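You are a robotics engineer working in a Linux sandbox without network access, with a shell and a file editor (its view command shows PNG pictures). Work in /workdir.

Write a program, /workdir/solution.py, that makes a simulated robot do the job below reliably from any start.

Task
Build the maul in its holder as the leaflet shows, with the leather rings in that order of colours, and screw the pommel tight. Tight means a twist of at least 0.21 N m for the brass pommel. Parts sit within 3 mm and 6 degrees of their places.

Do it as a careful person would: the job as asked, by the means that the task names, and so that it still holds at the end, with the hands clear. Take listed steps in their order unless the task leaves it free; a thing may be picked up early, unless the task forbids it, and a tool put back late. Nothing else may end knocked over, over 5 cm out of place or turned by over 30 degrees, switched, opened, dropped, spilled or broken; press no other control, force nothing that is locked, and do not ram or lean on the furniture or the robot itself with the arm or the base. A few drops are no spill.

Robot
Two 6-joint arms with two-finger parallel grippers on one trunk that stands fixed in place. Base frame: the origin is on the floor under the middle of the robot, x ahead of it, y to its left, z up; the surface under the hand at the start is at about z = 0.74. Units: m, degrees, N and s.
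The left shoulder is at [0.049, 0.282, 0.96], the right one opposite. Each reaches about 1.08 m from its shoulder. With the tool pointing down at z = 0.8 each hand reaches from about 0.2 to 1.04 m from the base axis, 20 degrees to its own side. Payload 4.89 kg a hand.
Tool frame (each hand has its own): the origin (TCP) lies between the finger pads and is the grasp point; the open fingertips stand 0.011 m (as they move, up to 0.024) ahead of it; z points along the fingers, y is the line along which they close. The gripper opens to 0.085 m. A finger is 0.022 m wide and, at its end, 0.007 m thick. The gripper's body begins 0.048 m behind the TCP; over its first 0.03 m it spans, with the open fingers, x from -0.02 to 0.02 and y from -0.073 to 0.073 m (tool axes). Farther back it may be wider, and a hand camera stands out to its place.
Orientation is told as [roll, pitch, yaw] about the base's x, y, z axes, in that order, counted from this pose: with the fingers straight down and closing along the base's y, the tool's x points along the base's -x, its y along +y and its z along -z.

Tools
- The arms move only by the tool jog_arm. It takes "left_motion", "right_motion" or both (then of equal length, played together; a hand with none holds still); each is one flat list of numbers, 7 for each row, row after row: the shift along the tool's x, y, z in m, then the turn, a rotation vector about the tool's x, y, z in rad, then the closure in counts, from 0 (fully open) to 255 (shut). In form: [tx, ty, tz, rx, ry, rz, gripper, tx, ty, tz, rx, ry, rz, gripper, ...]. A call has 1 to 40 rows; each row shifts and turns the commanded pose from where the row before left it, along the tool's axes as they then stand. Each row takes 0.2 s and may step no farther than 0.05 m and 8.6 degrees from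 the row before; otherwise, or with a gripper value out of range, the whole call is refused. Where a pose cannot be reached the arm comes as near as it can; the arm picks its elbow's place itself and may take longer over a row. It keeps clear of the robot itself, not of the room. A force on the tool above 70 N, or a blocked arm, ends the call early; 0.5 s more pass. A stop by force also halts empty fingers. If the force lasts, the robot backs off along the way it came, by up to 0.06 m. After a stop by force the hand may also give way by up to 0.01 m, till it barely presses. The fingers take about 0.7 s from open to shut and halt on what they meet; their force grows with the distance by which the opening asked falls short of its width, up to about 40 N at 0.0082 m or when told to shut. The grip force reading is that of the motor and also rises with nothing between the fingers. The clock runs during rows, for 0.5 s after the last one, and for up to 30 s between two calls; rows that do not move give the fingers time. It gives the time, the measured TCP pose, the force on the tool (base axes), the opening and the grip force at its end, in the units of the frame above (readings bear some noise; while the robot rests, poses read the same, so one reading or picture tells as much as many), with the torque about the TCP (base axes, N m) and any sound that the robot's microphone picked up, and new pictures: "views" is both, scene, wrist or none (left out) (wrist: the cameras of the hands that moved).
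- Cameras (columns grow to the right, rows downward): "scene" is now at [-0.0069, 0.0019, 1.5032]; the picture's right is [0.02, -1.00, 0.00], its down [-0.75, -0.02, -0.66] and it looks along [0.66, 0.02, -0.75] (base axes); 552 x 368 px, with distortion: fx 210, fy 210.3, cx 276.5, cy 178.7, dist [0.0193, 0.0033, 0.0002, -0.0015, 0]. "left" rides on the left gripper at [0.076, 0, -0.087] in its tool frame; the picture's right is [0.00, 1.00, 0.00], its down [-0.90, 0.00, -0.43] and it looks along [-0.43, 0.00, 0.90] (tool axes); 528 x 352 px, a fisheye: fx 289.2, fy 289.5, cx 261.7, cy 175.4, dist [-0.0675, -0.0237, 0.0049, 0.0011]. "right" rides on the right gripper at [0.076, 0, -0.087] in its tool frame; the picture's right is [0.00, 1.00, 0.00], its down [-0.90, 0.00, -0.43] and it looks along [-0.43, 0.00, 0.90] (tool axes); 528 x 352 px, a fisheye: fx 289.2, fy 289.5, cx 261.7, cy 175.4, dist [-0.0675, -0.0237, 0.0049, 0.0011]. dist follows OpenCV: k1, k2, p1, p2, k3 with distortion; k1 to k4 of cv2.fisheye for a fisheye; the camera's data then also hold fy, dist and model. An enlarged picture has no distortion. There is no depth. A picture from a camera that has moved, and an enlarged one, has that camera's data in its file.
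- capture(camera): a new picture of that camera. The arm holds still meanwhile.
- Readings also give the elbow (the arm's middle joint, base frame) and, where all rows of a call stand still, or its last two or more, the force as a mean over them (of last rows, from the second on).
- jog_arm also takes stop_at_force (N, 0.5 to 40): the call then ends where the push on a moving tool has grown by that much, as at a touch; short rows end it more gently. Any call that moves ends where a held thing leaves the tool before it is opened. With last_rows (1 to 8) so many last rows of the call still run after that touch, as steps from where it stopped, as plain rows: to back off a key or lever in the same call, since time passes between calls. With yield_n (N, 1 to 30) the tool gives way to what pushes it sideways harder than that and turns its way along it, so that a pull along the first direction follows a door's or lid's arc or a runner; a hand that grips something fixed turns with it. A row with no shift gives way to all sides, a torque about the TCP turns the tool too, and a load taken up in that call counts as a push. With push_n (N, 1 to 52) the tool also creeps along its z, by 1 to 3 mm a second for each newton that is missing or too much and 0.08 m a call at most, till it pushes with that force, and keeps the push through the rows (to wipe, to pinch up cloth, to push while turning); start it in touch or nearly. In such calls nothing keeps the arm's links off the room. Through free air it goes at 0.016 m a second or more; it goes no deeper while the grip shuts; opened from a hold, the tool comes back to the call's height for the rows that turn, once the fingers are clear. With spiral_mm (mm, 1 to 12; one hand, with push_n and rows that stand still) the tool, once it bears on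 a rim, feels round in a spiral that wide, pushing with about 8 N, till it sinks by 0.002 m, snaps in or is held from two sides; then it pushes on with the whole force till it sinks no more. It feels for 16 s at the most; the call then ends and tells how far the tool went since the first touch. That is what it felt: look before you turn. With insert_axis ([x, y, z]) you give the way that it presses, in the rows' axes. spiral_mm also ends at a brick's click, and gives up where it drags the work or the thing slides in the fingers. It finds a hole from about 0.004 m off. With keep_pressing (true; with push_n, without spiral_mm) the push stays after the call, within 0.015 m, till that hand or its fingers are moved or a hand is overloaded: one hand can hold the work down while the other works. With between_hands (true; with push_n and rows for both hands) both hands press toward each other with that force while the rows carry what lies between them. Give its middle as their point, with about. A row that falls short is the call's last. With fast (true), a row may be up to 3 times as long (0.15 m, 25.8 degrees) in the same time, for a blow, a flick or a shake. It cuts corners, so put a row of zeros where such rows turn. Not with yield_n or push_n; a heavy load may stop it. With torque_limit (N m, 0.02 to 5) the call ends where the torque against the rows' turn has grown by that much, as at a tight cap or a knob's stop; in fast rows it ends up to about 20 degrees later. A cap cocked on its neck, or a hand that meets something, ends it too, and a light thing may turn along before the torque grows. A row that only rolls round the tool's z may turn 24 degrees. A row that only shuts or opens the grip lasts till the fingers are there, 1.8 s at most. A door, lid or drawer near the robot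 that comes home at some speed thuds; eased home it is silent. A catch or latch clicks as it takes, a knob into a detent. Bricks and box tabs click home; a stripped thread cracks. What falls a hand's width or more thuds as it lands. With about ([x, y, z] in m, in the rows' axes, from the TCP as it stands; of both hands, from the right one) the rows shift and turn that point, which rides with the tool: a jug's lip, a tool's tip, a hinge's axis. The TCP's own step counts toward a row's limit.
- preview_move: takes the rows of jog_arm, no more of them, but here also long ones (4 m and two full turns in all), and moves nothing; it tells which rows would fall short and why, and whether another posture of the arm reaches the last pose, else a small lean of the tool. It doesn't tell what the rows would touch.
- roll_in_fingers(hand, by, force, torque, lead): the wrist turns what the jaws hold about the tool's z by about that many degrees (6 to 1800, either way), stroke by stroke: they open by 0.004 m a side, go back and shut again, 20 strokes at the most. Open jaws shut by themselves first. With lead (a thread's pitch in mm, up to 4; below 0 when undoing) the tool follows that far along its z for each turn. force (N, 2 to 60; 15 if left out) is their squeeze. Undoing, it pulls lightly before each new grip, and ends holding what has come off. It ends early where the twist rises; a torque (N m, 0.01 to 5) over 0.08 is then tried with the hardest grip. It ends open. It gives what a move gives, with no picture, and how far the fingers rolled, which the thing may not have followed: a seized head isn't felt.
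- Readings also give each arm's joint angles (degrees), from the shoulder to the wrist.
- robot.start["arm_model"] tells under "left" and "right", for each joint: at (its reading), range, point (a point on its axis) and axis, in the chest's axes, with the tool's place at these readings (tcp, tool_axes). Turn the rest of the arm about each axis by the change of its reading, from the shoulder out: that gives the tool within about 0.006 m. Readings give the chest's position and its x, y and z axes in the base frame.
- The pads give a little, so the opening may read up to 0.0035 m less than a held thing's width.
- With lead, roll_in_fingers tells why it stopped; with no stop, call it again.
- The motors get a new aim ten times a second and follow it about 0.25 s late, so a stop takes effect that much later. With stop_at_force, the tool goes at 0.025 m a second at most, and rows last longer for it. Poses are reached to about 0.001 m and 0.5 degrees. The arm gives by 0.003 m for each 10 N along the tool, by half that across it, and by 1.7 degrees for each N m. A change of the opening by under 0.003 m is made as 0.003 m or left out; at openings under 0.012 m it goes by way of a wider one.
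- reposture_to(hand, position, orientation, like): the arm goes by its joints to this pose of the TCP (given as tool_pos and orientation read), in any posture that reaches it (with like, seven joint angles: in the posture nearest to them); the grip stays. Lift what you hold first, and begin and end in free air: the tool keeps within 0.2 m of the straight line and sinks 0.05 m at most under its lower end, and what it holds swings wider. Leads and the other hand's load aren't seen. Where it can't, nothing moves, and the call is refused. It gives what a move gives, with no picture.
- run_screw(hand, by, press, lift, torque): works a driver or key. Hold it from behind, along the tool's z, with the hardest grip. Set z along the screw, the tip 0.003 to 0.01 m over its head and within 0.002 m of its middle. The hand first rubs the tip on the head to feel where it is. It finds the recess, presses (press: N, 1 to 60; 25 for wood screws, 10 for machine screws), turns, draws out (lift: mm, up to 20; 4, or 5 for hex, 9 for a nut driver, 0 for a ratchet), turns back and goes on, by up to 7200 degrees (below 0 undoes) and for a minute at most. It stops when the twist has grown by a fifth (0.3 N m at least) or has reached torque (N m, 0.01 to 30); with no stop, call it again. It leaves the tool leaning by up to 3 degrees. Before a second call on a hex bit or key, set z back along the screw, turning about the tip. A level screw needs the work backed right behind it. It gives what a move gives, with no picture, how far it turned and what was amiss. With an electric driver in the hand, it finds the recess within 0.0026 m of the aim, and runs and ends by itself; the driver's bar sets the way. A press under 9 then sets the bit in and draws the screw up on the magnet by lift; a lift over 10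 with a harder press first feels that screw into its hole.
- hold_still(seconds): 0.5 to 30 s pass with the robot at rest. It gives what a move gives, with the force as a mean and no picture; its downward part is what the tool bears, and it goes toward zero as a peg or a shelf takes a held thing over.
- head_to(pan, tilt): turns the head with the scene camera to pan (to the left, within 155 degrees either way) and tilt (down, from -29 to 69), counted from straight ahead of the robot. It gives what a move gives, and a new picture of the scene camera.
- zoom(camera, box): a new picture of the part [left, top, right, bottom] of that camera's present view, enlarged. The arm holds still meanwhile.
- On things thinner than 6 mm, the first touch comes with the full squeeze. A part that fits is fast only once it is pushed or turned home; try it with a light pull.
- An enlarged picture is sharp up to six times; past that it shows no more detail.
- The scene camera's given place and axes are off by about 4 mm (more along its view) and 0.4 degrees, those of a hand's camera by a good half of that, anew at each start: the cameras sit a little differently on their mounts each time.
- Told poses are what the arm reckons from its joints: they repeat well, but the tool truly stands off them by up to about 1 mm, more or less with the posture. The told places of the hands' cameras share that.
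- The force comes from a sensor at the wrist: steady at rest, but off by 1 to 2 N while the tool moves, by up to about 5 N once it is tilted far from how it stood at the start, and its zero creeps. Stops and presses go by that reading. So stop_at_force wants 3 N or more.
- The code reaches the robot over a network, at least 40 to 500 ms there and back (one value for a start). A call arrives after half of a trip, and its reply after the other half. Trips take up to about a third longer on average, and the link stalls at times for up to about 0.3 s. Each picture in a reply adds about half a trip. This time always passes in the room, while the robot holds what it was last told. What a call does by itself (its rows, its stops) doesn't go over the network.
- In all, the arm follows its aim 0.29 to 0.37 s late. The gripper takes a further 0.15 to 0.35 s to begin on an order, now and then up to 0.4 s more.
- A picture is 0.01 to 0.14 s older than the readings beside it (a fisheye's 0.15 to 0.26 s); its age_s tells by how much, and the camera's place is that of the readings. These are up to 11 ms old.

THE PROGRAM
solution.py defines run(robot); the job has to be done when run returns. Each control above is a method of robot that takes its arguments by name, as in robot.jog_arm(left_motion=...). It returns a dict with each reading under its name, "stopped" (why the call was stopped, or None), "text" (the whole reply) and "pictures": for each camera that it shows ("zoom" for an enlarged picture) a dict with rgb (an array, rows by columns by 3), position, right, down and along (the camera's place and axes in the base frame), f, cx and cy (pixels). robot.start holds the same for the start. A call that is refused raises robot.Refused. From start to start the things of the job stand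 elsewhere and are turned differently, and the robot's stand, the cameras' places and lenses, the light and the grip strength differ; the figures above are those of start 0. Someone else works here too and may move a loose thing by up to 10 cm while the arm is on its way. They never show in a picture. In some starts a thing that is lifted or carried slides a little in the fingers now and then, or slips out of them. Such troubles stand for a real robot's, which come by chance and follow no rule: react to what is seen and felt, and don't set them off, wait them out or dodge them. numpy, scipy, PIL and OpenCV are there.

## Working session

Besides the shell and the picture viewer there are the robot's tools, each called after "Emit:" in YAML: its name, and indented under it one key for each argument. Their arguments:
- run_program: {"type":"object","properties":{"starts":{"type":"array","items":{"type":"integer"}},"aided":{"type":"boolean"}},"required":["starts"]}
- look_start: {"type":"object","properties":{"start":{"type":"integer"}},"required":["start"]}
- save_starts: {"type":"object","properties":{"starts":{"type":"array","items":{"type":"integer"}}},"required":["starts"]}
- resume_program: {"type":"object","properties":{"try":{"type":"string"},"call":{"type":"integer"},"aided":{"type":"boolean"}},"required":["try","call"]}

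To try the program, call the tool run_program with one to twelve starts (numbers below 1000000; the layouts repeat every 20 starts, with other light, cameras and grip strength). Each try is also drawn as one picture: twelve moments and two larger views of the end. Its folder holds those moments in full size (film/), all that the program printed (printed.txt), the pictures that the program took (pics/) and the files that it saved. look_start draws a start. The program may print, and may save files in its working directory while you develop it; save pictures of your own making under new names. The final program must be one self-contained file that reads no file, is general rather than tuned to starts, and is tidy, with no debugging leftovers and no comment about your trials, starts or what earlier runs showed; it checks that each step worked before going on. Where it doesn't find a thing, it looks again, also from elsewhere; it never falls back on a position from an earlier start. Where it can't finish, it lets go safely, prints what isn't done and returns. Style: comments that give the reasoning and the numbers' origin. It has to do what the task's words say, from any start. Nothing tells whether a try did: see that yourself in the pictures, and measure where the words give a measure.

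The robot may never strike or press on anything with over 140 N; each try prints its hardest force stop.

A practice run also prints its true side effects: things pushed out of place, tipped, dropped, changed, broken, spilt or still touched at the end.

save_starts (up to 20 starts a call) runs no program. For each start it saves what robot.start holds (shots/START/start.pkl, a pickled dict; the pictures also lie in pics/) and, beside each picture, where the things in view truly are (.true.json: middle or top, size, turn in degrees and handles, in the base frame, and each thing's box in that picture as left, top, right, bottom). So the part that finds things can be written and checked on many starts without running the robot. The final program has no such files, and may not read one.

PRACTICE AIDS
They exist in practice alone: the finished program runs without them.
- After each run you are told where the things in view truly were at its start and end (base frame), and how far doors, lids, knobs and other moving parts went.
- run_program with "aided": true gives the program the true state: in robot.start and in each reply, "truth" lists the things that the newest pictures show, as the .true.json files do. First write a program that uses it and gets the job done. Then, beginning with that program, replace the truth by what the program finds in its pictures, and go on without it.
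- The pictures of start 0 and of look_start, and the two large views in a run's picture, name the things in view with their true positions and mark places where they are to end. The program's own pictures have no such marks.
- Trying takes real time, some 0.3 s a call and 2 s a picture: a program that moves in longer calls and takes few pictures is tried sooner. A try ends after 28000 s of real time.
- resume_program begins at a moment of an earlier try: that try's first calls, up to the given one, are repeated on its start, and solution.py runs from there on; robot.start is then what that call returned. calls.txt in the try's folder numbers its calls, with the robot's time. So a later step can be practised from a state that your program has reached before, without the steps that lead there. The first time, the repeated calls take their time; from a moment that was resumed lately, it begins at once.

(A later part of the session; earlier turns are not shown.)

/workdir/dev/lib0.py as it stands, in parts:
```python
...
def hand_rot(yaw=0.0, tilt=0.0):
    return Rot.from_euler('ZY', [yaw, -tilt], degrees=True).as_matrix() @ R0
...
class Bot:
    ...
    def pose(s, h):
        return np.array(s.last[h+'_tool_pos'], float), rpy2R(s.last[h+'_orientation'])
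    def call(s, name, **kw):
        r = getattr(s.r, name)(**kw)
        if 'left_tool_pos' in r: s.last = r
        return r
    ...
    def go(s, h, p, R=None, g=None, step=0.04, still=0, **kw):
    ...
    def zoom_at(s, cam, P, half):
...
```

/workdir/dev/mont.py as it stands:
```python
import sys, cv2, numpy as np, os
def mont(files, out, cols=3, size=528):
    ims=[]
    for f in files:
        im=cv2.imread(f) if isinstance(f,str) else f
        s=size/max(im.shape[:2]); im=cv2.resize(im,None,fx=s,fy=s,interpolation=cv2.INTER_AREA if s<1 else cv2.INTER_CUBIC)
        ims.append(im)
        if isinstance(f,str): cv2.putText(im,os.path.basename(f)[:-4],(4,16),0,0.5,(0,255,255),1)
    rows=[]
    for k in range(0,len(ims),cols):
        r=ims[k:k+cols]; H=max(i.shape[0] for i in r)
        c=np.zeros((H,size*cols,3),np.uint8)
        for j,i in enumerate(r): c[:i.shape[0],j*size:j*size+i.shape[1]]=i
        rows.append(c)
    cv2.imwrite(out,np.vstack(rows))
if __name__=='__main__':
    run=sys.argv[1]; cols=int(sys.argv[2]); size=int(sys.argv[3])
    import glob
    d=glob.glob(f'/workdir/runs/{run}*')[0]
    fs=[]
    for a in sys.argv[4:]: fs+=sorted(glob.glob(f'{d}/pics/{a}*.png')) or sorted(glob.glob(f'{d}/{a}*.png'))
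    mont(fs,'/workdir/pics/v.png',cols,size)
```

View /workdir/pics/v.png

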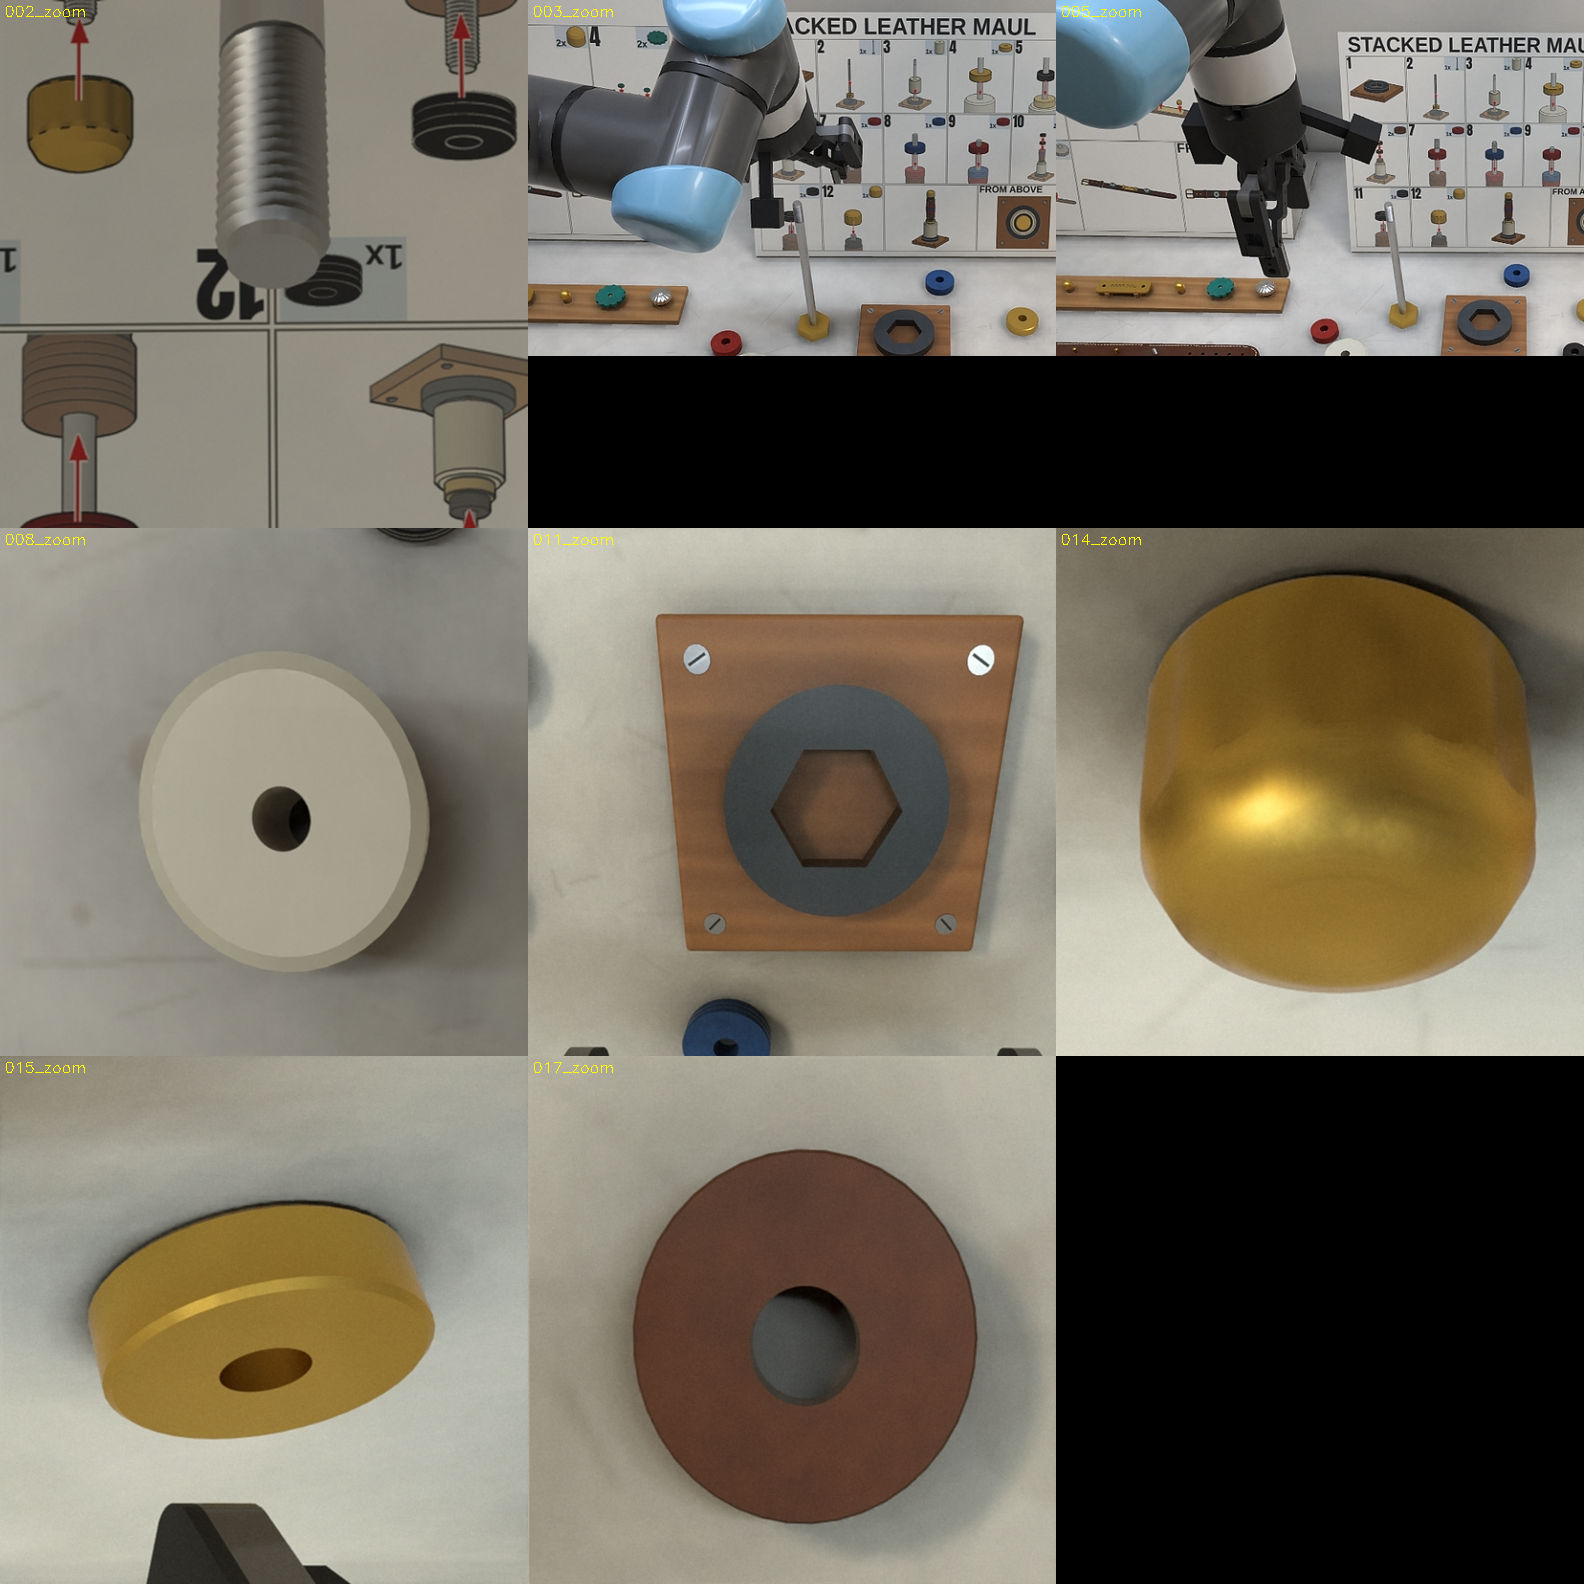

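```bash
cd /workdir; cat > dev/e2.py <<'EOF'
def run(robot):
    b=Bot(robot); b.scene=robot.start['pictures']['scene']
    # right hand looks at the left hand from the side
    r=b.go('left',[0.5,0.15,1.0],hand_rot(0,0),g=160,still=5)
    r=b.go('right',[0.5,-0.25,1.12],hand_rot(0,0))
    r=b.go('right',[0.5,-0.12,1.1],hand_rot(90,55),views='both')
    b.zoom_at('right',[0.5,0.15,1.07],110)
    b.zoom_at('right',[0.5,0.15,1.0],44)
    for g in (0,60,100,130,145,160,200,230,255):
        r=b.go('left',[0.5,0.15,1.0],hand_rot(0,0),g=g,still=5)
        print(g, r['left_grip_width'], r['left_tool_pos'])
        b.zoom_at('right',[0.5,0.15,1.0],44)
    r=b.go('left',[0.5,0.15,1.0],hand_rot(-90,0),g=150,still=3)
    b.zoom_at('right',[0.5,0.15,1.07],110)
    r=b.go('left',[0.5,0.15,1.0],hand_rot(90,0),g=150,still=3)
    b.zoom_at('right',[0.5,0.15,1.07],110)
    r=b.go('left',[0.5,0.3,1.05],hand_rot(0,0),g=0)
    r=b.go('right',[0.5,-0.12,1.0],hand_rot(0,0))
    # holder and rod foot from low side views
    r=b.go('right',[0.62,0.02,0.82],hand_rot(0,30),views='wrist')
    b.zoom_at('right',[0.645,0.018,0.755],100)
    b.zoom_at('right',[0.671,0.141,0.75],44)
    r=b.go('right',[0.62,-0.02,0.82],hand_rot(0,30))
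    b.zoom_at('right',[0.645,0.018,0.755],100)
    b.zoom_at('right',[0.671,0.141,0.75],44)
    pom=np.array([0.648,-0.189,0.752])
    r=b.go('right',pom+[0.076,0,0.06],hand_rot(0,0))
    b.zoom_at('right',pom,44)
EOF
cat dev/lib0.py dev/e2.py > solution.py
```

```text
(no output)
```

Emit:
run_program:
  starts: [0]
  aided: true

```text
start 0: the program ran to its end; ended at 50 s after 37 calls; force stops 0; side effects: none; picture: runs/005_start0/film.png
truly, at the start (base frame, m): core rod middle [0.671, 0.141, 0.84], turned -3.0 degrees; maul head middle [0.557, 0.194, 0.771], turned -12.0 degrees; brass ferrule middle [0.684, -0.113, 0.746], turned 171.0 degrees; leather ring middle [0.607, -0.087, 0.745], turned -33.0 degrees; leather ring middle [0.525, -0.035, 0.745], turned -28.0 degrees; leather ring middle [0.587, -0.174, 0.745], turned -97.0 degrees; leather ring middle [0.64, 0.242, 0.745], turned 89.0 degrees; leather ring middle [0.75, -0.012, 0.745], turned -103.0 degrees; leather ring middle [0.465, 0.081, 0.745], turned -145.0 degrees; leather ring middle [0.739, -0.236, 0.745], turned -126.0 degrees; leather ring middle [0.659, -0.257, 0.745], turned 123.0 degrees; leather ring middle [0.488, 0.218, 0.745], turned 24.0 degrees; brass pommel middle [0.648, -0.189, 0.752], turned 16.0 degrees; pony jaw middle [0.558, -0.389, 0.831], turned -90.0 degrees; silver concho middle [0.705, 0.332, 0.762], turned 90.0 degrees; pony jaw middle [0.48, -0.389, 0.831], turned -90.0 degrees
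truly, at the end (base frame, m): core rod middle [0.671, 0.141, 0.84], turned -3.0 degrees; maul head middle [0.557, 0.194, 0.771], turned -12.0 degrees; brass ferrule middle [0.684, -0.113, 0.746], turned 171.0 degrees; leather ring middle [0.607, -0.087, 0.745], turned -33.0 degrees; leather ring middle [0.525, -0.035, 0.745], turned -28.0 degrees; leather ring middle [0.587, -0.174, 0.745], turned -97.0 degrees; leather ring middle [0.64, 0.242, 0.745], turned 89.0 degrees; leather ring middle [0.75, -0.012, 0.745], turned -103.0 degrees; leather ring middle [0.465, 0.081, 0.745], turned -145.0 degrees; leather ring middle [0.739, -0.236, 0.745], turned -126.0 degrees; leather ring middle [0.659, -0.257, 0.745], turned 123.0 degrees; leather ring middle [0.488, 0.218, 0.745], turned 24.0 degrees; brass pommel middle [0.648, -0.189, 0.752], turned 16.0 degrees; pony jaw middle [0.558, -0.389, 0.831], turned -90.0 degrees; maul leaflet middle [0.895, 0.022, 0.873], turned -89.0 degrees; pony jaw middle [0.48, -0.389, 0.831], turned -90.0 degrees
left go [0.5  0.15 1.  ] err mm [ 0.3 -0.1  0.1] rot [ 0.  -0.1  0.2] F [1.0, -0.7, 0.5] w 0.0319 0.0 t 2.3
right go [ 0.5  -0.25  1.12] err mm [-0.3  0.1 -0.5] rot [-0.3 -0.2  0.1] F [0.6, -0.5, 1.0] w 0.0851 0.0 t 4.2
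right go [ 0.5  -0.12  1.1 ] err mm [0.6 0.1 1.1] rot [ 0.4   0.05 -0.52] F [0.2, -0.7, 0.5] w 0.0851 0.0 t 7.5
left go [0.5  0.15 1.  ] err mm [ 0.2 -0.2  0.1] rot [-0.  -0.1 -0.3] F [0.8, 0.1, 0.8] w 0.0851 0.0 t 9.9
0 0.0851 [0.5002, 0.1498, 1.0001]
left go [0.5  0.15 1.  ] err mm [ 0.3 -0.2  0.2] rot [-0.   0.3  0.1] F [1.7, -0.3, 0.7] w 0.0651 0.2 t 12.1
60 0.0651 [0.5003, 0.1498, 1.0002]
left go [0.5  0.15 1.  ] err mm [-0.8 -0.2 -0.8] rot [ 0.  -0.2  0.1] F [1.3, -0.3, 0.9] w 0.0524 0.1 t 14.2
100 0.0524 [0.4992, 0.1498, 0.9992]
left go [0.5  0.15 1.  ] err mm [-0.1  0.6  0.2] rot [ 0.  -0.2  0.1] F [0.7, -0.6, 0.9] w 0.0411 0.1 t 16.3
130 0.0411 [0.4999, 0.1506, 1.0002]
left go [0.5  0.15 1.  ] err mm [ 0.  -0.2  0.4] rot [ 0.   0.3 -0.4] F [1.5, -0.5, 0.2] w 0.0363 0.2 t 18.4
145 0.0363 [0.5, 0.1498, 1.0004]
left go [0.5  0.15 1.  ] err mm [ 0.  -0.2  0.5] rot [-0.   0.3  0.1] F [1.0, -0.3, 0.5] w 0.0312 0.0 t 20.5
160 0.0312 [0.5, 0.1498, 1.0005]
left go [0.5  0.15 1.  ] err mm [ 0.  -0.3 -0.4] rot [ 0.  -0.2  0.1] F [1.1, 0.0, 0.9] w 0.0185 0.0 t 22.6
200 0.0185 [0.5, 0.1497, 0.9996]
left go [0.5  0.15 1.  ] err mm [ 0.   0.5 -0.5] rot [ 0.  -0.2  0.1] F [1.5, -0.3, 1.1] w 0.0084 0.1 t 24.7
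230 0.0084 [0.5, 0.1505, 0.9995]
left go [0.5  0.15 1.  ] err mm [ 0.2 -0.1  0.5] rot [-0.1  0.3 -0.4] F [0.6, -0.8, 0.8] w 0.0 32.3 t 26.8
255 0.0 [0.5002, 0.1499, 1.0005]
left go [0.5  0.15 1.  ] err mm [ 0.2 -0.2  0.7] rot [0.2 0.  0.2] F [0.8, 0.1, 0.5] w 0.0348 0.0 t 30.7
left go [0.5  0.15 1.  ] err mm [ 0.3 -0.1  0.5] rot [ 0.   0.  -0.1] F [1.0, 0.2, 0.0] w 0.0348 0.1 t 36.8
left go [0.5  0.3  1.05] err mm [-0.9 -0.3 -0.5] rot [ 0.1 -0.4  0.2] F [0.9, -0.4, 1.0] w 0.0847 0.1 t 40.1
right go [ 0.5  -0.12  1.  ] err mm [-0.3 -0.6  0. ] rot [-0.4  0.1 -0.1] F [-0.6, 0.0, 1.1] w 0.0851 0.0 t 43.4
right go [0.62 0.02 0.82] err mm [0.1 1.2 0.8] rot [ 0.26  0.2  -0.05] F [0.2, -0.8, 0.7] w 0.0851 0.1 t 45.6
right go [ 0.62 -0.02  0.82] err mm [-0.2 -0.4  0.2] rot [ 0.  -0.1  0. ] F [0.0, 0.5, 0.4] w 0.0851 0.0 t 47.3
right go [ 0.724 -0.189  0.812] err mm [0.4 0.8 0.5] rot [0.1 0.  0.1] F [0.3, 0.2, 0.5] w 0.0851 0.0 t 49.3
```

```bash
cd /workdir; ls runs/005_start0/pics/*zoom.png | xargs -n1 basename | tr '\n' ' '; python3 - <<'EOF'
import sys,glob; sys.path.insert(0,'dev')
from mont import mont
f=sorted(glob.glob('runs/005_start0/pics/*zoom.png'))
mont([f[0],f[7],f[11],f[13],f[14],f[15],f[16],f[17]],'pics/v.png',4,480)
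EOF
```

```text
004_zoom.png 005_zoom.png 007_zoom.png 009_zoom.png 012_zoom.png 014_zoom.png 016_zoom.png 019_zoom.png 021_zoom.png 023_zoom.png 026_zoom.png 028_zoom.png 031_zoom.png 036_zoom.png 037_zoom.png 039_zoom.png 040_zoom.png 043_zoom.png 
```

View /workdir/pics/v.png

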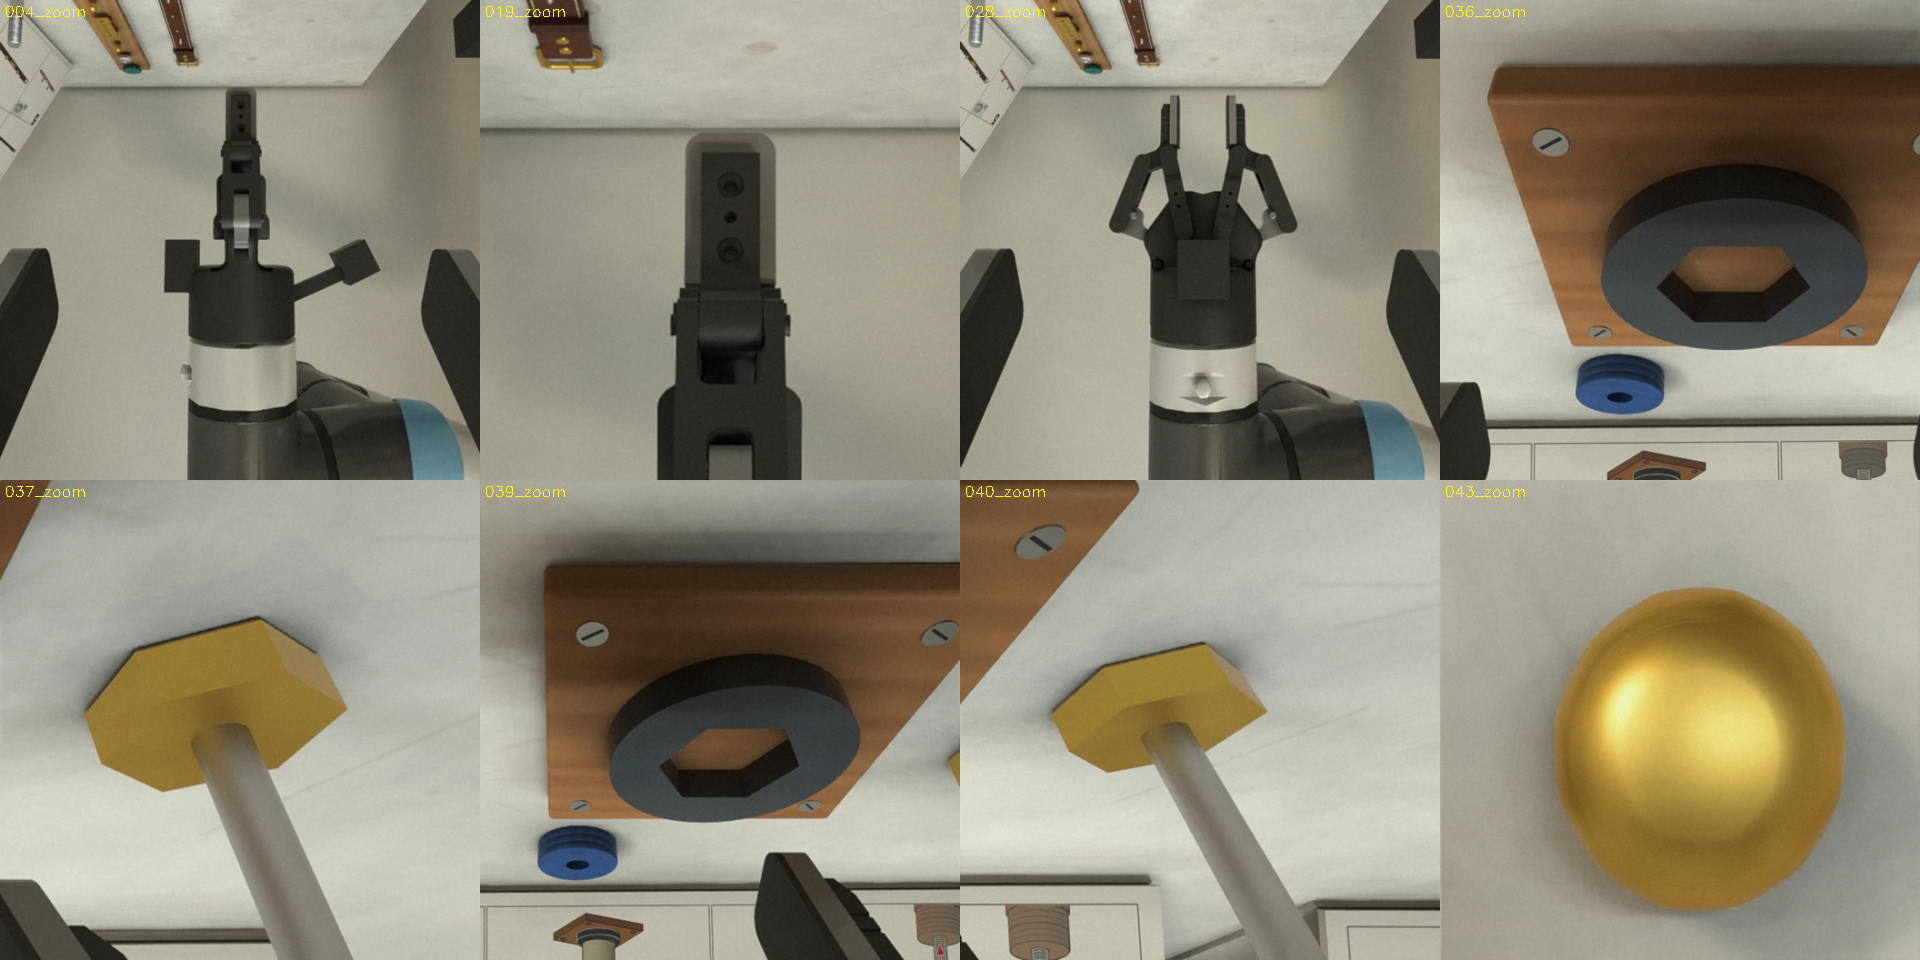

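```bash
cd /workdir; cat > dev/geo.py <<'EOF'
import json, cv2, numpy as np
def load(f):
    c=json.load(open(f+'.json'))
    for k in ('position','right','down','along'): c[k]=np.array(c[k])
    c['rgb']=cv2.imread(f+'.png')[...,::-1].copy(); return c
def ray(c,u,v):
    d=c['along']+c['right']*(u-c['cx'])/c['f']+c['down']*(v-c['cy'])/c.get('fy',c['f']); return d/np.linalg.norm(d)
def hit(c,u,v,ax,val):
    d=ray(c,u,v); return c['position']+d*(val-c['position'][ax])/d[ax]
def tri(obs):
    A=np.zeros((3,3)); b=np.zeros(3)
    for c,u,v in obs:
        d=ray(c,u,v); M=np.eye(3)-np.outer(d,d); A+=M; b+=M@c['position']
    return np.linalg.solve(A,b)
EOF
python3 - <<'EOF'
import sys; sys.path.insert(0,'dev')
from geo import *
np.set_printoptions(precision=1,suppress=True)
P='runs/005_start0/pics/'
c=load(P+'004_zoom'); s=528/480
tcp=np.array([0.5003,0.1499,1.0001])
for n,(u,v,y) in dict(box_front=(165,240,.133),box_back=(165,292,.133),body=(189,270,.15),body2=(294,270,.15),cam1=(363,239,.138),cam2=(380,269,.138),cam3=(349,286,.138),cam4=(331,257,.138),tip=(241,88,.131),knuck=(213,235,.09),knuck2=(269,235,.09),plug=(180,373,.15),wrist=(188,450,.15)).items():
    print(n,(hit(c,u*s,v*s,1,y)-tcp)*1000)
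c=load(P+'019_zoom')
for n,(u,v,y) in dict(tip=(250,133,.1345),l=(206,160,.1345),r=(295,160,.1345),padtop=(206,283,.1345)).items():
    print(n,(hit(c,u*s,v*s,1,y)-tcp)*1000)
c=load(P+'028_zoom')
for n,(u,v,y) in dict(tipl=(219,96,.139),tipr=(267,96,.139),outl=(201,106,.142),palm=(243,193,.15),kn=(149,228,.14),kn2=(337,228,.14),k1=(178,157,.137),k1r=(308,157,.137),boxl=(217,240,.095),boxr=(269,240,.095)).items():
    print(n,(hit(c,u*s,v*s,1,y)-tcp)*1000)
a=load(P+'036_zoom'); b=load(P+'039_zoom'); t=load('runs/004_start0/pics/011_zoom')
S=lambda u,v:(u*s,v*s)
for n,pa,pb,pt in [('hex far L',(256,322),(203,797),(275,338)),('hex far R',(329,322),(267,797),(337,338)),('hex L',(217,288),(179,766),(243,282)),('hex R',(369,288),(319,766),(374,282)),('hex near L',(250,247),(221,729),(276,221)),('hex near R',(341,247),(304,729),(345,221)),('screw',(111,143),(113,634),(168,131)),('screw far',(160,332),(100,806),(186,396)),('hexbottom',(258,292),(204,770),(277,331))]:
    print(n,tri([(a,*S(*pa)),(b,*S(pb[0],pb[1]-480)),(t,*pt)])*1000)
EOF
```

```text
box_front [ 51.2 -16.9  83.9]
box_back [ 50.6 -16.9 119.1]
body [ 35.9   0.1 105.1]
body2 [-39.8   0.1 105.3]
cam1 [-87.4 -11.9  83.5]
cam2 [-98.4 -11.9 104.2]
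cam3 [-76.4 -11.9 115.7]
cam4 [-64.6 -11.9  95.9]
tip [ -2.2 -18.9 -24.7]
knuck [ 15.7 -59.9  81.4]
knuck2 [-18.7 -59.9  81.5]
plug [ 41.4   0.1 175.8]
wrist [ 35.3   0.1 225.9]
tip [ -2.  -15.4 -25.9]
l [  9.  -15.4 -19. ]
r [-13.2 -15.4 -18.9]
padtop [  8.9 -15.4  12.3]
tipl [ 15.8 -10.9 -21.4]
tipr [-19.6 -10.9 -21.3]
outl [ 29.2  -7.9 -14.7]
palm [-1.7  0.1 49.3]
kn [65.2 -9.9 75. ]
kn2 [-68.2  -9.9  75.3]
k1 [ 45.1 -12.9  24.5]
k1r [-48.4 -12.9  24.7]
boxl [ 15.  -54.9  84. ]
boxr [-17.3 -54.9  84.1]
hex far L [667.6  21.2 764.7]
hex far R [667.6  42.4 764.7]
hex L [649.4  10.6 764.7]
hex R [649.2  52.5 764.9]
hex near L [631.4  20.1 764.4]
hex near R [631.1  42.3 764.6]
screw [606.4 -11.6 754. ]
screw far [692.8 -11.6 753.8]
hexbottom [667.9  22.3 754. ]
```

```bash
cd /workdir; cat > dev/e3.py <<'EOF'
def run(robot):
    b=Bot(robot)
    r=b.go('right',[0.6,-0.05,1.0],hand_rot(20,37))
    def step(d,n=1,still=0,**kw):
        p,R=b.pose('right')
        rows=(list(R.T@np.array(d)/1000/n)+[0,0,0,0])*n+[0]*7*still
        r=b.call('jog_arm',right_motion=[float(x) for x in rows],**kw)
        q,Q=b.pose('right')
        print(d,n,still,'moved',np.round((q-p)*1000,1),'at',np.round((q-[0.6,-0.05,1.0])*1000,1),r['right_orientation'],r['right_joint angles'],r['right_wrist_force'],r['time_s'])
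    for i in range(4): step([0,0,0])
    for i in range(2):
        r=b.call('hold_still',seconds=1); print('hold',r['right_tool_pos'],r['right_orientation'],r['right_wrist_force'])
    for i in range(8): step([0.2,0,0])
    for i in range(8): step([-0.2,0,0])
    for i in range(6): step([0,0.3,0])
    for i in range(6): step([0,-0.3,0])
    for i in range(5): step([0,0,-2],2,2)
    for i in range(3): step([0,0,10],2,2)
    for i in range(3): step([0,0,-10],5,0,stop_at_force=4)
    for i in range(3): step([0,0,0],1,3)
EOF
cat dev/lib0.py dev/e3.py > solution.py
```

```text
(no output)
```

Emit:
run_program:
  starts: [0]
  aided: true

```text
start 0: the program ran to its end; ended at 58 s after 49 calls; force stops 0; side effects: none; picture: runs/006_start0/film.png
truly, at the start (base frame, m): core rod middle [0.671, 0.141, 0.84], turned -3.0 degrees; maul head middle [0.557, 0.194, 0.771], turned -12.0 degrees; brass ferrule middle [0.684, -0.113, 0.746], turned 171.0 degrees; leather ring middle [0.607, -0.087, 0.745], turned -33.0 degrees; leather ring middle [0.525, -0.035, 0.745], turned -28.0 degrees; leather ring middle [0.587, -0.174, 0.745], turned -97.0 degrees; leather ring middle [0.64, 0.242, 0.745], turned 89.0 degrees; leather ring middle [0.75, -0.012, 0.745], turned -103.0 degrees; leather ring middle [0.465, 0.081, 0.745], turned -145.0 degrees; leather ring middle [0.739, -0.236, 0.745], turned -126.0 degrees; leather ring middle [0.659, -0.257, 0.745], turned 123.0 degrees; leather ring middle [0.488, 0.218, 0.745], turned 24.0 degrees; brass pommel middle [0.648, -0.189, 0.752], turned 16.0 degrees; pony jaw middle [0.558, -0.389, 0.831], turned -90.0 degrees; silver concho middle [0.705, 0.332, 0.762], turned 90.0 degrees; pony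 jaw middle [0.48, -0.389, 0.831], turned -90.0 degrees
truly, at the end (base frame, m): core rod middle [0.671, 0.141, 0.84], turned -3.0 degrees; maul head middle [0.557, 0.194, 0.771], turned -12.0 degrees; brass ferrule middle [0.684, -0.113, 0.746], turned 171.0 degrees; leather ring middle [0.607, -0.087, 0.745], turned -33.0 degrees; leather ring middle [0.525, -0.035, 0.745], turned -28.0 degrees; leather ring middle [0.587, -0.174, 0.745], turned -97.0 degrees; leather ring middle [0.64, 0.242, 0.745], turned 89.0 degrees; leather ring middle [0.75, -0.012, 0.745], turned -103.0 degrees; leather ring middle [0.465, 0.081, 0.745], turned -145.0 degrees; leather ring middle [0.739, -0.236, 0.745], turned -126.0 degrees; leather ring middle [0.659, -0.257, 0.745], turned 123.0 degrees; leather ring middle [0.488, 0.218, 0.745], turned 24.0 degrees; brass pommel middle [0.648, -0.189, 0.752], turned 16.0 degrees; silver concho middle [0.705, 0.332, 0.762], turned 90.0 degrees; leather rosette middle [0.705, 0.394, 0.759], turned -90.0 degrees; maul leaflet middle [0.895, 0.022, 0.873], turned -89.0 degrees
.  -0.1] [0.2, -36.9, 20.0] [23.4, 14.4, 0.0, 112.9, 164.2, 91.9, 2.8] [-0.3, -0.4, 1.3] 32.8
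[0, -0.3, 0] 1 0 moved [0. 0. 0.] at [-0.3  1.  -0.1] [0.2, -36.9, 20.0] [23.4, 14.4, 0.0, 112.9, 164.2, 91.9, 2.8] [0.0, -0.5, 1.3] 33.8
[0, -0.3, 0] 1 0 moved [-0.1 -1.2  0.1] at [-0.4 -0.2  0. ] [0.2, -36.9, 19.9] [23.3, 14.4, 0.0, 113.0, 164.2, 91.9, 2.7] [-0.3, -0.1, 1.3] 34.7
[0, -0.3, 0] 1 0 moved [-0.1  0.1  0. ] at [-0.5 -0.1  0. ] [0.2, -36.9, 20.0] [23.3, 14.4, 0.0, 113.0, 164.2, 91.9, 2.7] [-0.3, 0.0, 1.2] 35.6
[0, 0, -2] 2 2 moved [ 0.5 -0.1 -2. ] at [ 0.  -0.2 -2. ] [0.1, -36.9, 20.0] [23.3, 14.6, 0.0, 113.1, 164.6, 91.9, 2.7] [-0.1, -0.7, 1.5] 37.1
[0, 0, -2] 2 2 moved [-0.2  0.1 -2.3] at [-0.2 -0.1 -4.3] [0.2, -36.9, 20.0] [23.3, 14.7, 0.0, 113.3, 164.9, 91.9, 2.7] [0.0, 0.1, 0.7] 38.7
[0, 0, -2] 2 2 moved [-0.1  0.1 -1.9] at [-0.3  0.  -6.2] [0.2, -36.9, 19.9] [23.3, 14.9, 0.0, 113.4, 165.2, 91.9, 2.7] [0.2, -0.4, 0.7] 40.2
[0, 0, -2] 2 2 moved [ 0.2 -0.2 -1.8] at [-0.1 -0.2 -8. ] [0.2, -36.9, 19.9] [23.3, 15.1, 0.0, 113.5, 165.5, 91.9, 2.7] [0.4, -0.5, 2.1] 41.7
[0, 0, -2] 2 2 moved [-0.2  0.  -2.1] at [ -0.3  -0.2 -10.1] [0.2, -36.9, 20.0] [23.3, 15.3, 0.0, 113.6, 165.8, 91.9, 2.7] [0.0, -0.7, 1.2] 43.3
[0, 0, 10] 2 2 moved [ 0.   0.1 10.2] at [-0.3 -0.1  0.1] [0.2, -36.9, 20.0] [23.3, 14.4, 0.0, 113.0, 164.2, 91.9, 2.7] [0.0, -0.9, 0.6] 44.8
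[0, 0, 10] 2 2 moved [ 0.   0.  10.1] at [-0.3 -0.1 10.2] [0.2, -36.9, 20.0] [23.3, 13.5, 0.0, 112.3, 162.7, 91.9, 2.7] [-0.3, -0.9, 0.7] 46.3
[0, 0, 10] 2 2 moved [0.1 0.  9.9] at [-0.2 -0.1 20.1] [0.2, -36.9, 20.0] [23.3, 12.6, 0.0, 111.6, 161.1, 91.9, 2.7] [-0.5, -0.6, 0.2] 47.8
[0, 0, -10] 5 0 moved [-0.2 -0.1 -9.7] at [-0.4 -0.2 10.4] [0.2, -36.9, 20.0] [23.3, 13.5, 0.0, 112.4, 162.7, 91.9, 2.7] [0.4, -1.1, 1.2] 49.6
[0, 0, -10] 5 0 moved [-0.1  0.1 -9.8] at [-0.5 -0.1  0.6] [0.1, -36.9, 20.0] [23.3, 14.3, 0.0, 113.0, 164.2, 91.9, 2.7] [0.1, -0.6, 1.8] 51.3
[0, 0, -10] 5 0 moved [  0.3   0.  -10.1] at [-0.2 -0.1 -9.5] [0.2, -36.9, 20.0] [23.3, 15.2, 0.0, 113.6, 165.7, 91.9, 2.7] [-0.1, -0.8, 0.7] 53.1
[0, 0, 0] 1 3 moved [0. 0. 0.] at [-0.2 -0.1 -9.5] [0.2, -36.9, 20.0] [23.3, 15.2, 0.0, 113.6, 165.7, 91.9, 2.7] [-0.3, -0.8, 1.1] 54.6
[0, 0, 0] 1 3 moved [0. 0. 0.] at [-0.2 -0.1 -9.5] [0.2, -36.9, 20.0] [23.3, 15.2, 0.0, 113.6, 165.7, 91.9, 2.7] [-0.4, -0.8, 0.8] 56.1
[0, 0, 0] 1 3 moved [0. 0. 0.] at [-0.2 -0.1 -9.5] [0.1, -36.9, 20.0] [23.3, 15.2, 0.0, 113.6, 165.7, 91.9, 2.7] [-0.4, -0.8, 0.9] 57.7
```

```bash
cd /workdir; cat $(ls -d runs/* | tail -1)/printed.txt
```

```text
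right go [ 0.6  -0.05  1.  ] err mm [-0.3  0.   0.1] rot [-0.15 -0.06  0.18] F [-0.4, -0.9, 0.9] w 0.0851 0.0 t 2.5
[0, 0, 0] 1 0 moved [0. 0. 0.] at [-0.3  0.   0.1] [0.2, -36.9, 20.0] [23.3, 14.4, 0.0, 113.0, 164.2, 91.9, 2.7] [-0.7, -0.5, 1.1] 3.5
[0, 0, 0] 1 0 moved [0.1 0.  0. ] at [-0.2  0.   0.1] [0.2, -36.9, 19.9] [23.3, 14.4, 0.0, 113.0, 164.2, 91.9, 2.7] [-0.5, -0.6, 0.9] 4.4
[0, 0, 0] 1 0 moved [0. 0. 0.] at [-0.2  0.   0.1] [0.2, -36.9, 19.9] [23.3, 14.4, 0.0, 113.0, 164.2, 91.9, 2.7] [-0.6, -0.4, 0.9] 5.3
[0, 0, 0] 1 0 moved [0. 0. 0.] at [-0.2  0.   0.1] [0.2, -36.9, 19.9] [23.3, 14.4, 0.0, 113.0, 164.2, 91.9, 2.7] [-0.5, -0.4, 1.0] 6.3
hold [0.5998, -0.05, 1.0001] [0.2, -36.9, 19.9] [-0.2, -0.5, 0.7]
hold [0.5998, -0.05, 1.0001] [0.2, -36.9, 19.9] [-0.6, -0.4, 0.1]
[0.2, 0, 0] 1 0 moved [0. 0. 0.] at [-0.2  0.   0.1] [0.2, -36.9, 19.9] [23.3, 14.4, 0.0, 113.0, 164.2, 91.9, 2.7] [-0.5, 0.1, 0.9] 10.4
[0.2, 0, 0] 1 0 moved [0. 0. 0.] at [-0.2  0.   0.1] [0.2, -36.9, 19.9] [23.3, 14.4, 0.0, 113.0, 164.2, 91.9, 2.7] [-0.6, -0.7, 0.6] 11.3
[0.2, 0, 0] 1 0 moved [1.3 0.  0. ] at [1.1 0.  0.1] [0.2, -36.9, 19.9] [23.3, 14.5, 0.0, 112.9, 164.2, 91.8, 2.6] [-0.2, -0.2, 0.9] 12.3
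[0.2, 0, 0] 1 0 moved [0.  0.  0.1] at [1.1 0.  0.2] [0.2, -36.9, 20.0] [23.3, 14.5, 0.0, 112.9, 164.2, 91.8, 2.6] [0.0, -0.4, 1.0] 13.2
[0.2, 0, 0] 1 0 moved [-0.1  0.   0. ] at [1.  0.  0.2] [0.2, -36.9, 20.0] [23.3, 14.5, 0.0, 112.9, 164.2, 91.8, 2.6] [-0.3, -0.6, 1.3] 14.1
[0.2, 0, 0] 1 0 moved [ 0.1  0.  -0.1] at [1.1 0.  0.1] [0.2, -36.9, 20.0] [23.3, 14.5, 0.0, 112.9, 164.2, 91.8, 2.6] [-0.2, -0.2, 1.1] 15.1
[0.2, 0, 0] 1 0 moved [0.9 0.  0. ] at [2.  0.  0.1] [0.2, -36.9, 19.9] [23.2, 14.6, 0.0, 112.7, 164.2, 91.8, 2.6] [-0.3, -1.3, 1.4] 16.0
[0.2, 0, 0] 1 0 moved [-0.1  0.   0. ] at [1.9 0.  0.1] [0.2, -36.9, 20.0] [23.2, 14.6, 0.0, 112.7, 164.2, 91.8, 2.6] [-0.5, -0.9, 1.6] 16.9
[-0.2, 0, 0] 1 0 moved [0. 0. 0.] at [1.9 0.  0.1] [0.2, -36.9, 20.0] [23.2, 14.6, 0.0, 112.7, 164.2, 91.8, 2.6] [-0.5, -0.9, 1.3] 17.8
[-0.2, 0, 0] 1 0 moved [0. 0. 0.] at [1.9 0.  0.1] [0.1, -36.9, 20.0] [23.2, 14.6, 0.0, 112.7, 164.2, 91.8, 2.6] [-0.8, -0.8, 1.6] 18.8
[-0.2, 0, 0] 1 0 moved [-1.1 -0.3  0.2] at [ 0.8 -0.3  0.3] [0.1, -36.9, 20.0] [23.3, 14.5, 0.0, 112.9, 164.2, 91.8, 2.7] [0.0, -0.7, 1.3] 19.7
[-0.2, 0, 0] 1 0 moved [0. 0. 0.] at [ 0.8 -0.3  0.3] [0.2, -36.9, 20.0] [23.3, 14.5, 0.0, 112.9, 164.2, 91.8, 2.6] [0.5, -0.7, 1.5] 20.6
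[-0.2, 0, 0] 1 0 moved [0. 0. 0.] at [ 0.8 -0.3  0.3] [0.2, -36.9, 20.0] [23.3, 14.5, 0.0, 112.9, 164.2, 91.8, 2.6] [0.1, -0.8, 1.3] 21.6
[-0.2, 0, 0] 1 0 moved [0. 0. 0.] at [ 0.8 -0.3  0.3] [0.2, -36.9, 20.0] [23.3, 14.5, 0.0, 112.9, 164.2, 91.8, 2.6] [0.1, -0.9, 1.5] 22.6
[-0.2, 0, 0] 1 0 moved [-0.9  0.2 -0.2] at [-0.1 -0.1  0.1] [0.1, -36.9, 20.0] [23.3, 14.4, 0.0, 113.0, 164.2, 91.9, 2.7] [0.9, -1.2, 0.9] 23.5
[-0.2, 0, 0] 1 0 moved [0. 0. 0.] at [-0.1 -0.1  0.1] [0.2, -36.9, 20.0] [23.3, 14.4, 0.0, 113.0, 164.2, 91.9, 2.7] [0.8, -0.9, 1.0] 24.4
[0, 0.3, 0] 1 0 moved [0. 0. 0.] at [-0.1 -0.1  0.1] [0.2, -36.9, 20.0] [23.3, 14.4, 0.0, 113.0, 164.2, 91.9, 2.7] [0.6, -0.8, 0.9] 25.4
[0, 0.3, 0] 1 0 moved [0. 0. 0.] at [-0.1 -0.1  0.1] [0.2, -36.9, 20.0] [23.3, 14.4, 0.0, 113.0, 164.2, 91.9, 2.7] [0.5, -1.0, 1.1] 26.3
[0, 0.3, 0] 1 0 moved [-0.2  1.1 -0.1] at [-0.3  1.   0. ] [0.1, -36.9, 20.0] [23.4, 14.4, 0.0, 112.9, 164.2, 91.9, 2.8] [0.3, -0.5, 1.0] 27.2
[0, 0.3, 0] 1 0 moved [0.1 0.  0.1] at [-0.2  1.   0.1] [0.2, -36.9, 20.0] [23.4, 14.4, 0.0, 112.9, 164.2, 91.9, 2.8] [0.2, -0.6, 1.0] 28.1
[0, 0.3, 0] 1 0 moved [0. 0. 0.] at [-0.2  1.   0.1] [0.2, -36.9, 20.0] [23.4, 14.4, 0.0, 112.9, 164.2, 91.9, 2.8] [0.2, -0.7, 0.9] 29.1
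[0, 0.3, 0] 1 0 moved [-0.3  0.7  0. ] at [-0.5  1.7  0.1] [0.1, -36.9, 20.0] [23.5, 14.5, 0.0, 112.8, 164.2, 92.0, 2.9] [0.4, -1.1, 0.8] 30.0
[0, -0.3, 0] 1 0 moved [ 0.   0.  -0.1] at [-0.5  1.7  0. ] [0.2, -36.9, 20.0] [23.5, 14.5, 0.0, 112.8, 164.2, 92.0, 2.9] [0.6, -0.6, 0.9] 30.9
[0, -0.3, 0] 1 0 moved [ 0.3 -0.8 -0.1] at [-0.2  0.9 -0.1] [0.2, -36.9, 19.9] [23.4, 14.4, 0.0, 112.9, 164.2, 91.9, 2.8] [0.2, -0.6, 1.5] 31.9
[0, -0.3, 0] 1 0 moved [-0.1  0.1  0. ] at [-0.3  1.  -0.1] [0.2, -36.9, 20.0] [23.4, 14.4, 0.0, 112.9, 164.2, 91.9, 2.8] [-0.3, -0.4, 1.3] 32.8
[0, -0.3, 0] 1 0 moved [0. 0. 0.] at [-0.3  1.  -0.1] [0.2, -36.9, 20.0] [23.4, 14.4, 0.0, 112.9, 164.2, 91.9, 2.8] [0.0, -0.5, 1.3] 33.8
[0, -0.3, 0] 1 0 moved [-0.1 -1.2  0.1] at [-0.4 -0.2  0. ] [0.2, -36.9, 19.9] [23.3, 14.4, 0.0, 113.0, 164.2, 91.9, 2.7] [-0.3, -0.1, 1.3] 34.7
[0, -0.3, 0] 1 0 moved [-0.1  0.1  0. ] at [-0.5 -0.1  0. ] [0.2, -36.9, 20.0] [23.3, 14.4, 0.0, 113.0, 164.2, 91.9, 2.7] [-0.3, 0.0, 1.2] 35.6
[0, 0, -2] 2 2 moved [ 0.5 -0.1 -2. ] at [ 0.  -0.2 -2. ] [0.1, -36.9, 20.0] [23.3, 14.6, 0.0, 113.1, 164.6, 91.9, 2.7] [-0.1, -0.7, 1.5] 37.1
[0, 0, -2] 2 2 moved [-0.2  0.1 -2.3] at [-0.2 -0.1 -4.3] [0.2, -36.9, 20.0] [23.3, 14.7, 0.0, 113.3, 164.9, 91.9, 2.7] [0.0, 0.1, 0.7] 38.7
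[0, 0, -2] 2 2 moved [-0.1  0.1 -1.9] at [-0.3  0.  -6.2] [0.2, -36.9, 19.9] [23.3, 14.9, 0.0, 113.4, 165.2, 91.9, 2.7] [0.2, -0.4, 0.7] 40.2
[0, 0, -2] 2 2 moved [ 0.2 -0.2 -1.8] at [-0.1 -0.2 -8. ] [0.2, -36.9, 19.9] [23.3, 15.1, 0.0, 113.5, 165.5, 91.9, 2.7] [0.4, -0.5, 2.1] 41.7
[0, 0, -2] 2 2 moved [-0.2  0.  -2.1] at [ -0.3  -0.2 -10.1] [0.2, -36.9, 20.0] [23.3, 15.3, 0.0, 113.6, 165.8, 91.9, 2.7] [0.0, -0.7, 1.2] 43.3
[0, 0, 10] 2 2 moved [ 0.   0.1 10.2] at [-0.3 -0.1  0.1] [0.2, -36.9, 20.0] [23.3, 14.4, 0.0, 113.0, 164.2, 91.9, 2.7] [0.0, -0.9, 0.6] 44.8
[0, 0, 10] 2 2 moved [ 0.   0.  10.1] at [-0.3 -0.1 10.2] [0.2, -36.9, 20.0] [23.3, 13.5, 0.0, 112.3, 162.7, 91.9, 2.7] [-0.3, -0.9, 0.7] 46.3
[0, 0, 10] 2 2 moved [0.1 0.  9.9] at [-0.2 -0.1 20.1] [0.2, -36.9, 20.0] [23.3, 12.6, 0.0, 111.6, 161.1, 91.9, 2.7] [-0.5, -0.6, 0.2] 47.8
[0, 0, -10] 5 0 moved [-0.2 -0.1 -9.7] at [-0.4 -0.2 10.4] [0.2, -36.9, 20.0] [23.3, 13.5, 0.0, 112.4, 162.7, 91.9, 2.7] [0.4, -1.1, 1.2] 49.6
[0, 0, -10] 5 0 moved [-0.1  0.1 -9.8] at [-0.5 -0.1  0.6] [0.1, -36.9, 20.0] [23.3, 14.3, 0.0, 113.0, 164.2, 91.9, 2.7] [0.1, -0.6, 1.8] 51.3
[0, 0, -10] 5 0 moved [  0.3   0.  -10.1] at [-0.2 -0.1 -9.5] [0.2, -36.9, 20.0] [23.3, 15.2, 0.0, 113.6, 165.7, 91.9, 2.7] [-0.1, -0.8, 0.7] 53.1
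[0, 0, 0] 1 3 moved [0. 0. 0.] at [-0.2 -0.1 -9.5] [0.2, -36.9, 20.0] [23.3, 15.2, 0.0, 113.6, 165.7, 91.9, 2.7] [-0.3, -0.8, 1.1] 54.6
[0, 0, 0] 1 3 moved [0. 0. 0.] at [-0.2 -0.1 -9.5] [0.2, -36.9, 20.0] [23.3, 15.2, 0.0, 113.6, 165.7, 91.9, 2.7] [-0.4, -0.8, 0.8] 56.1
[0, 0, 0] 1 3 moved [0. 0. 0.] at [-0.2 -0.1 -9.5] [0.1, -36.9, 20.0] [23.3, 15.2, 0.0, 113.6, 165.7, 91.9, 2.7] [-0.4, -0.8, 0.9] 57.7
```

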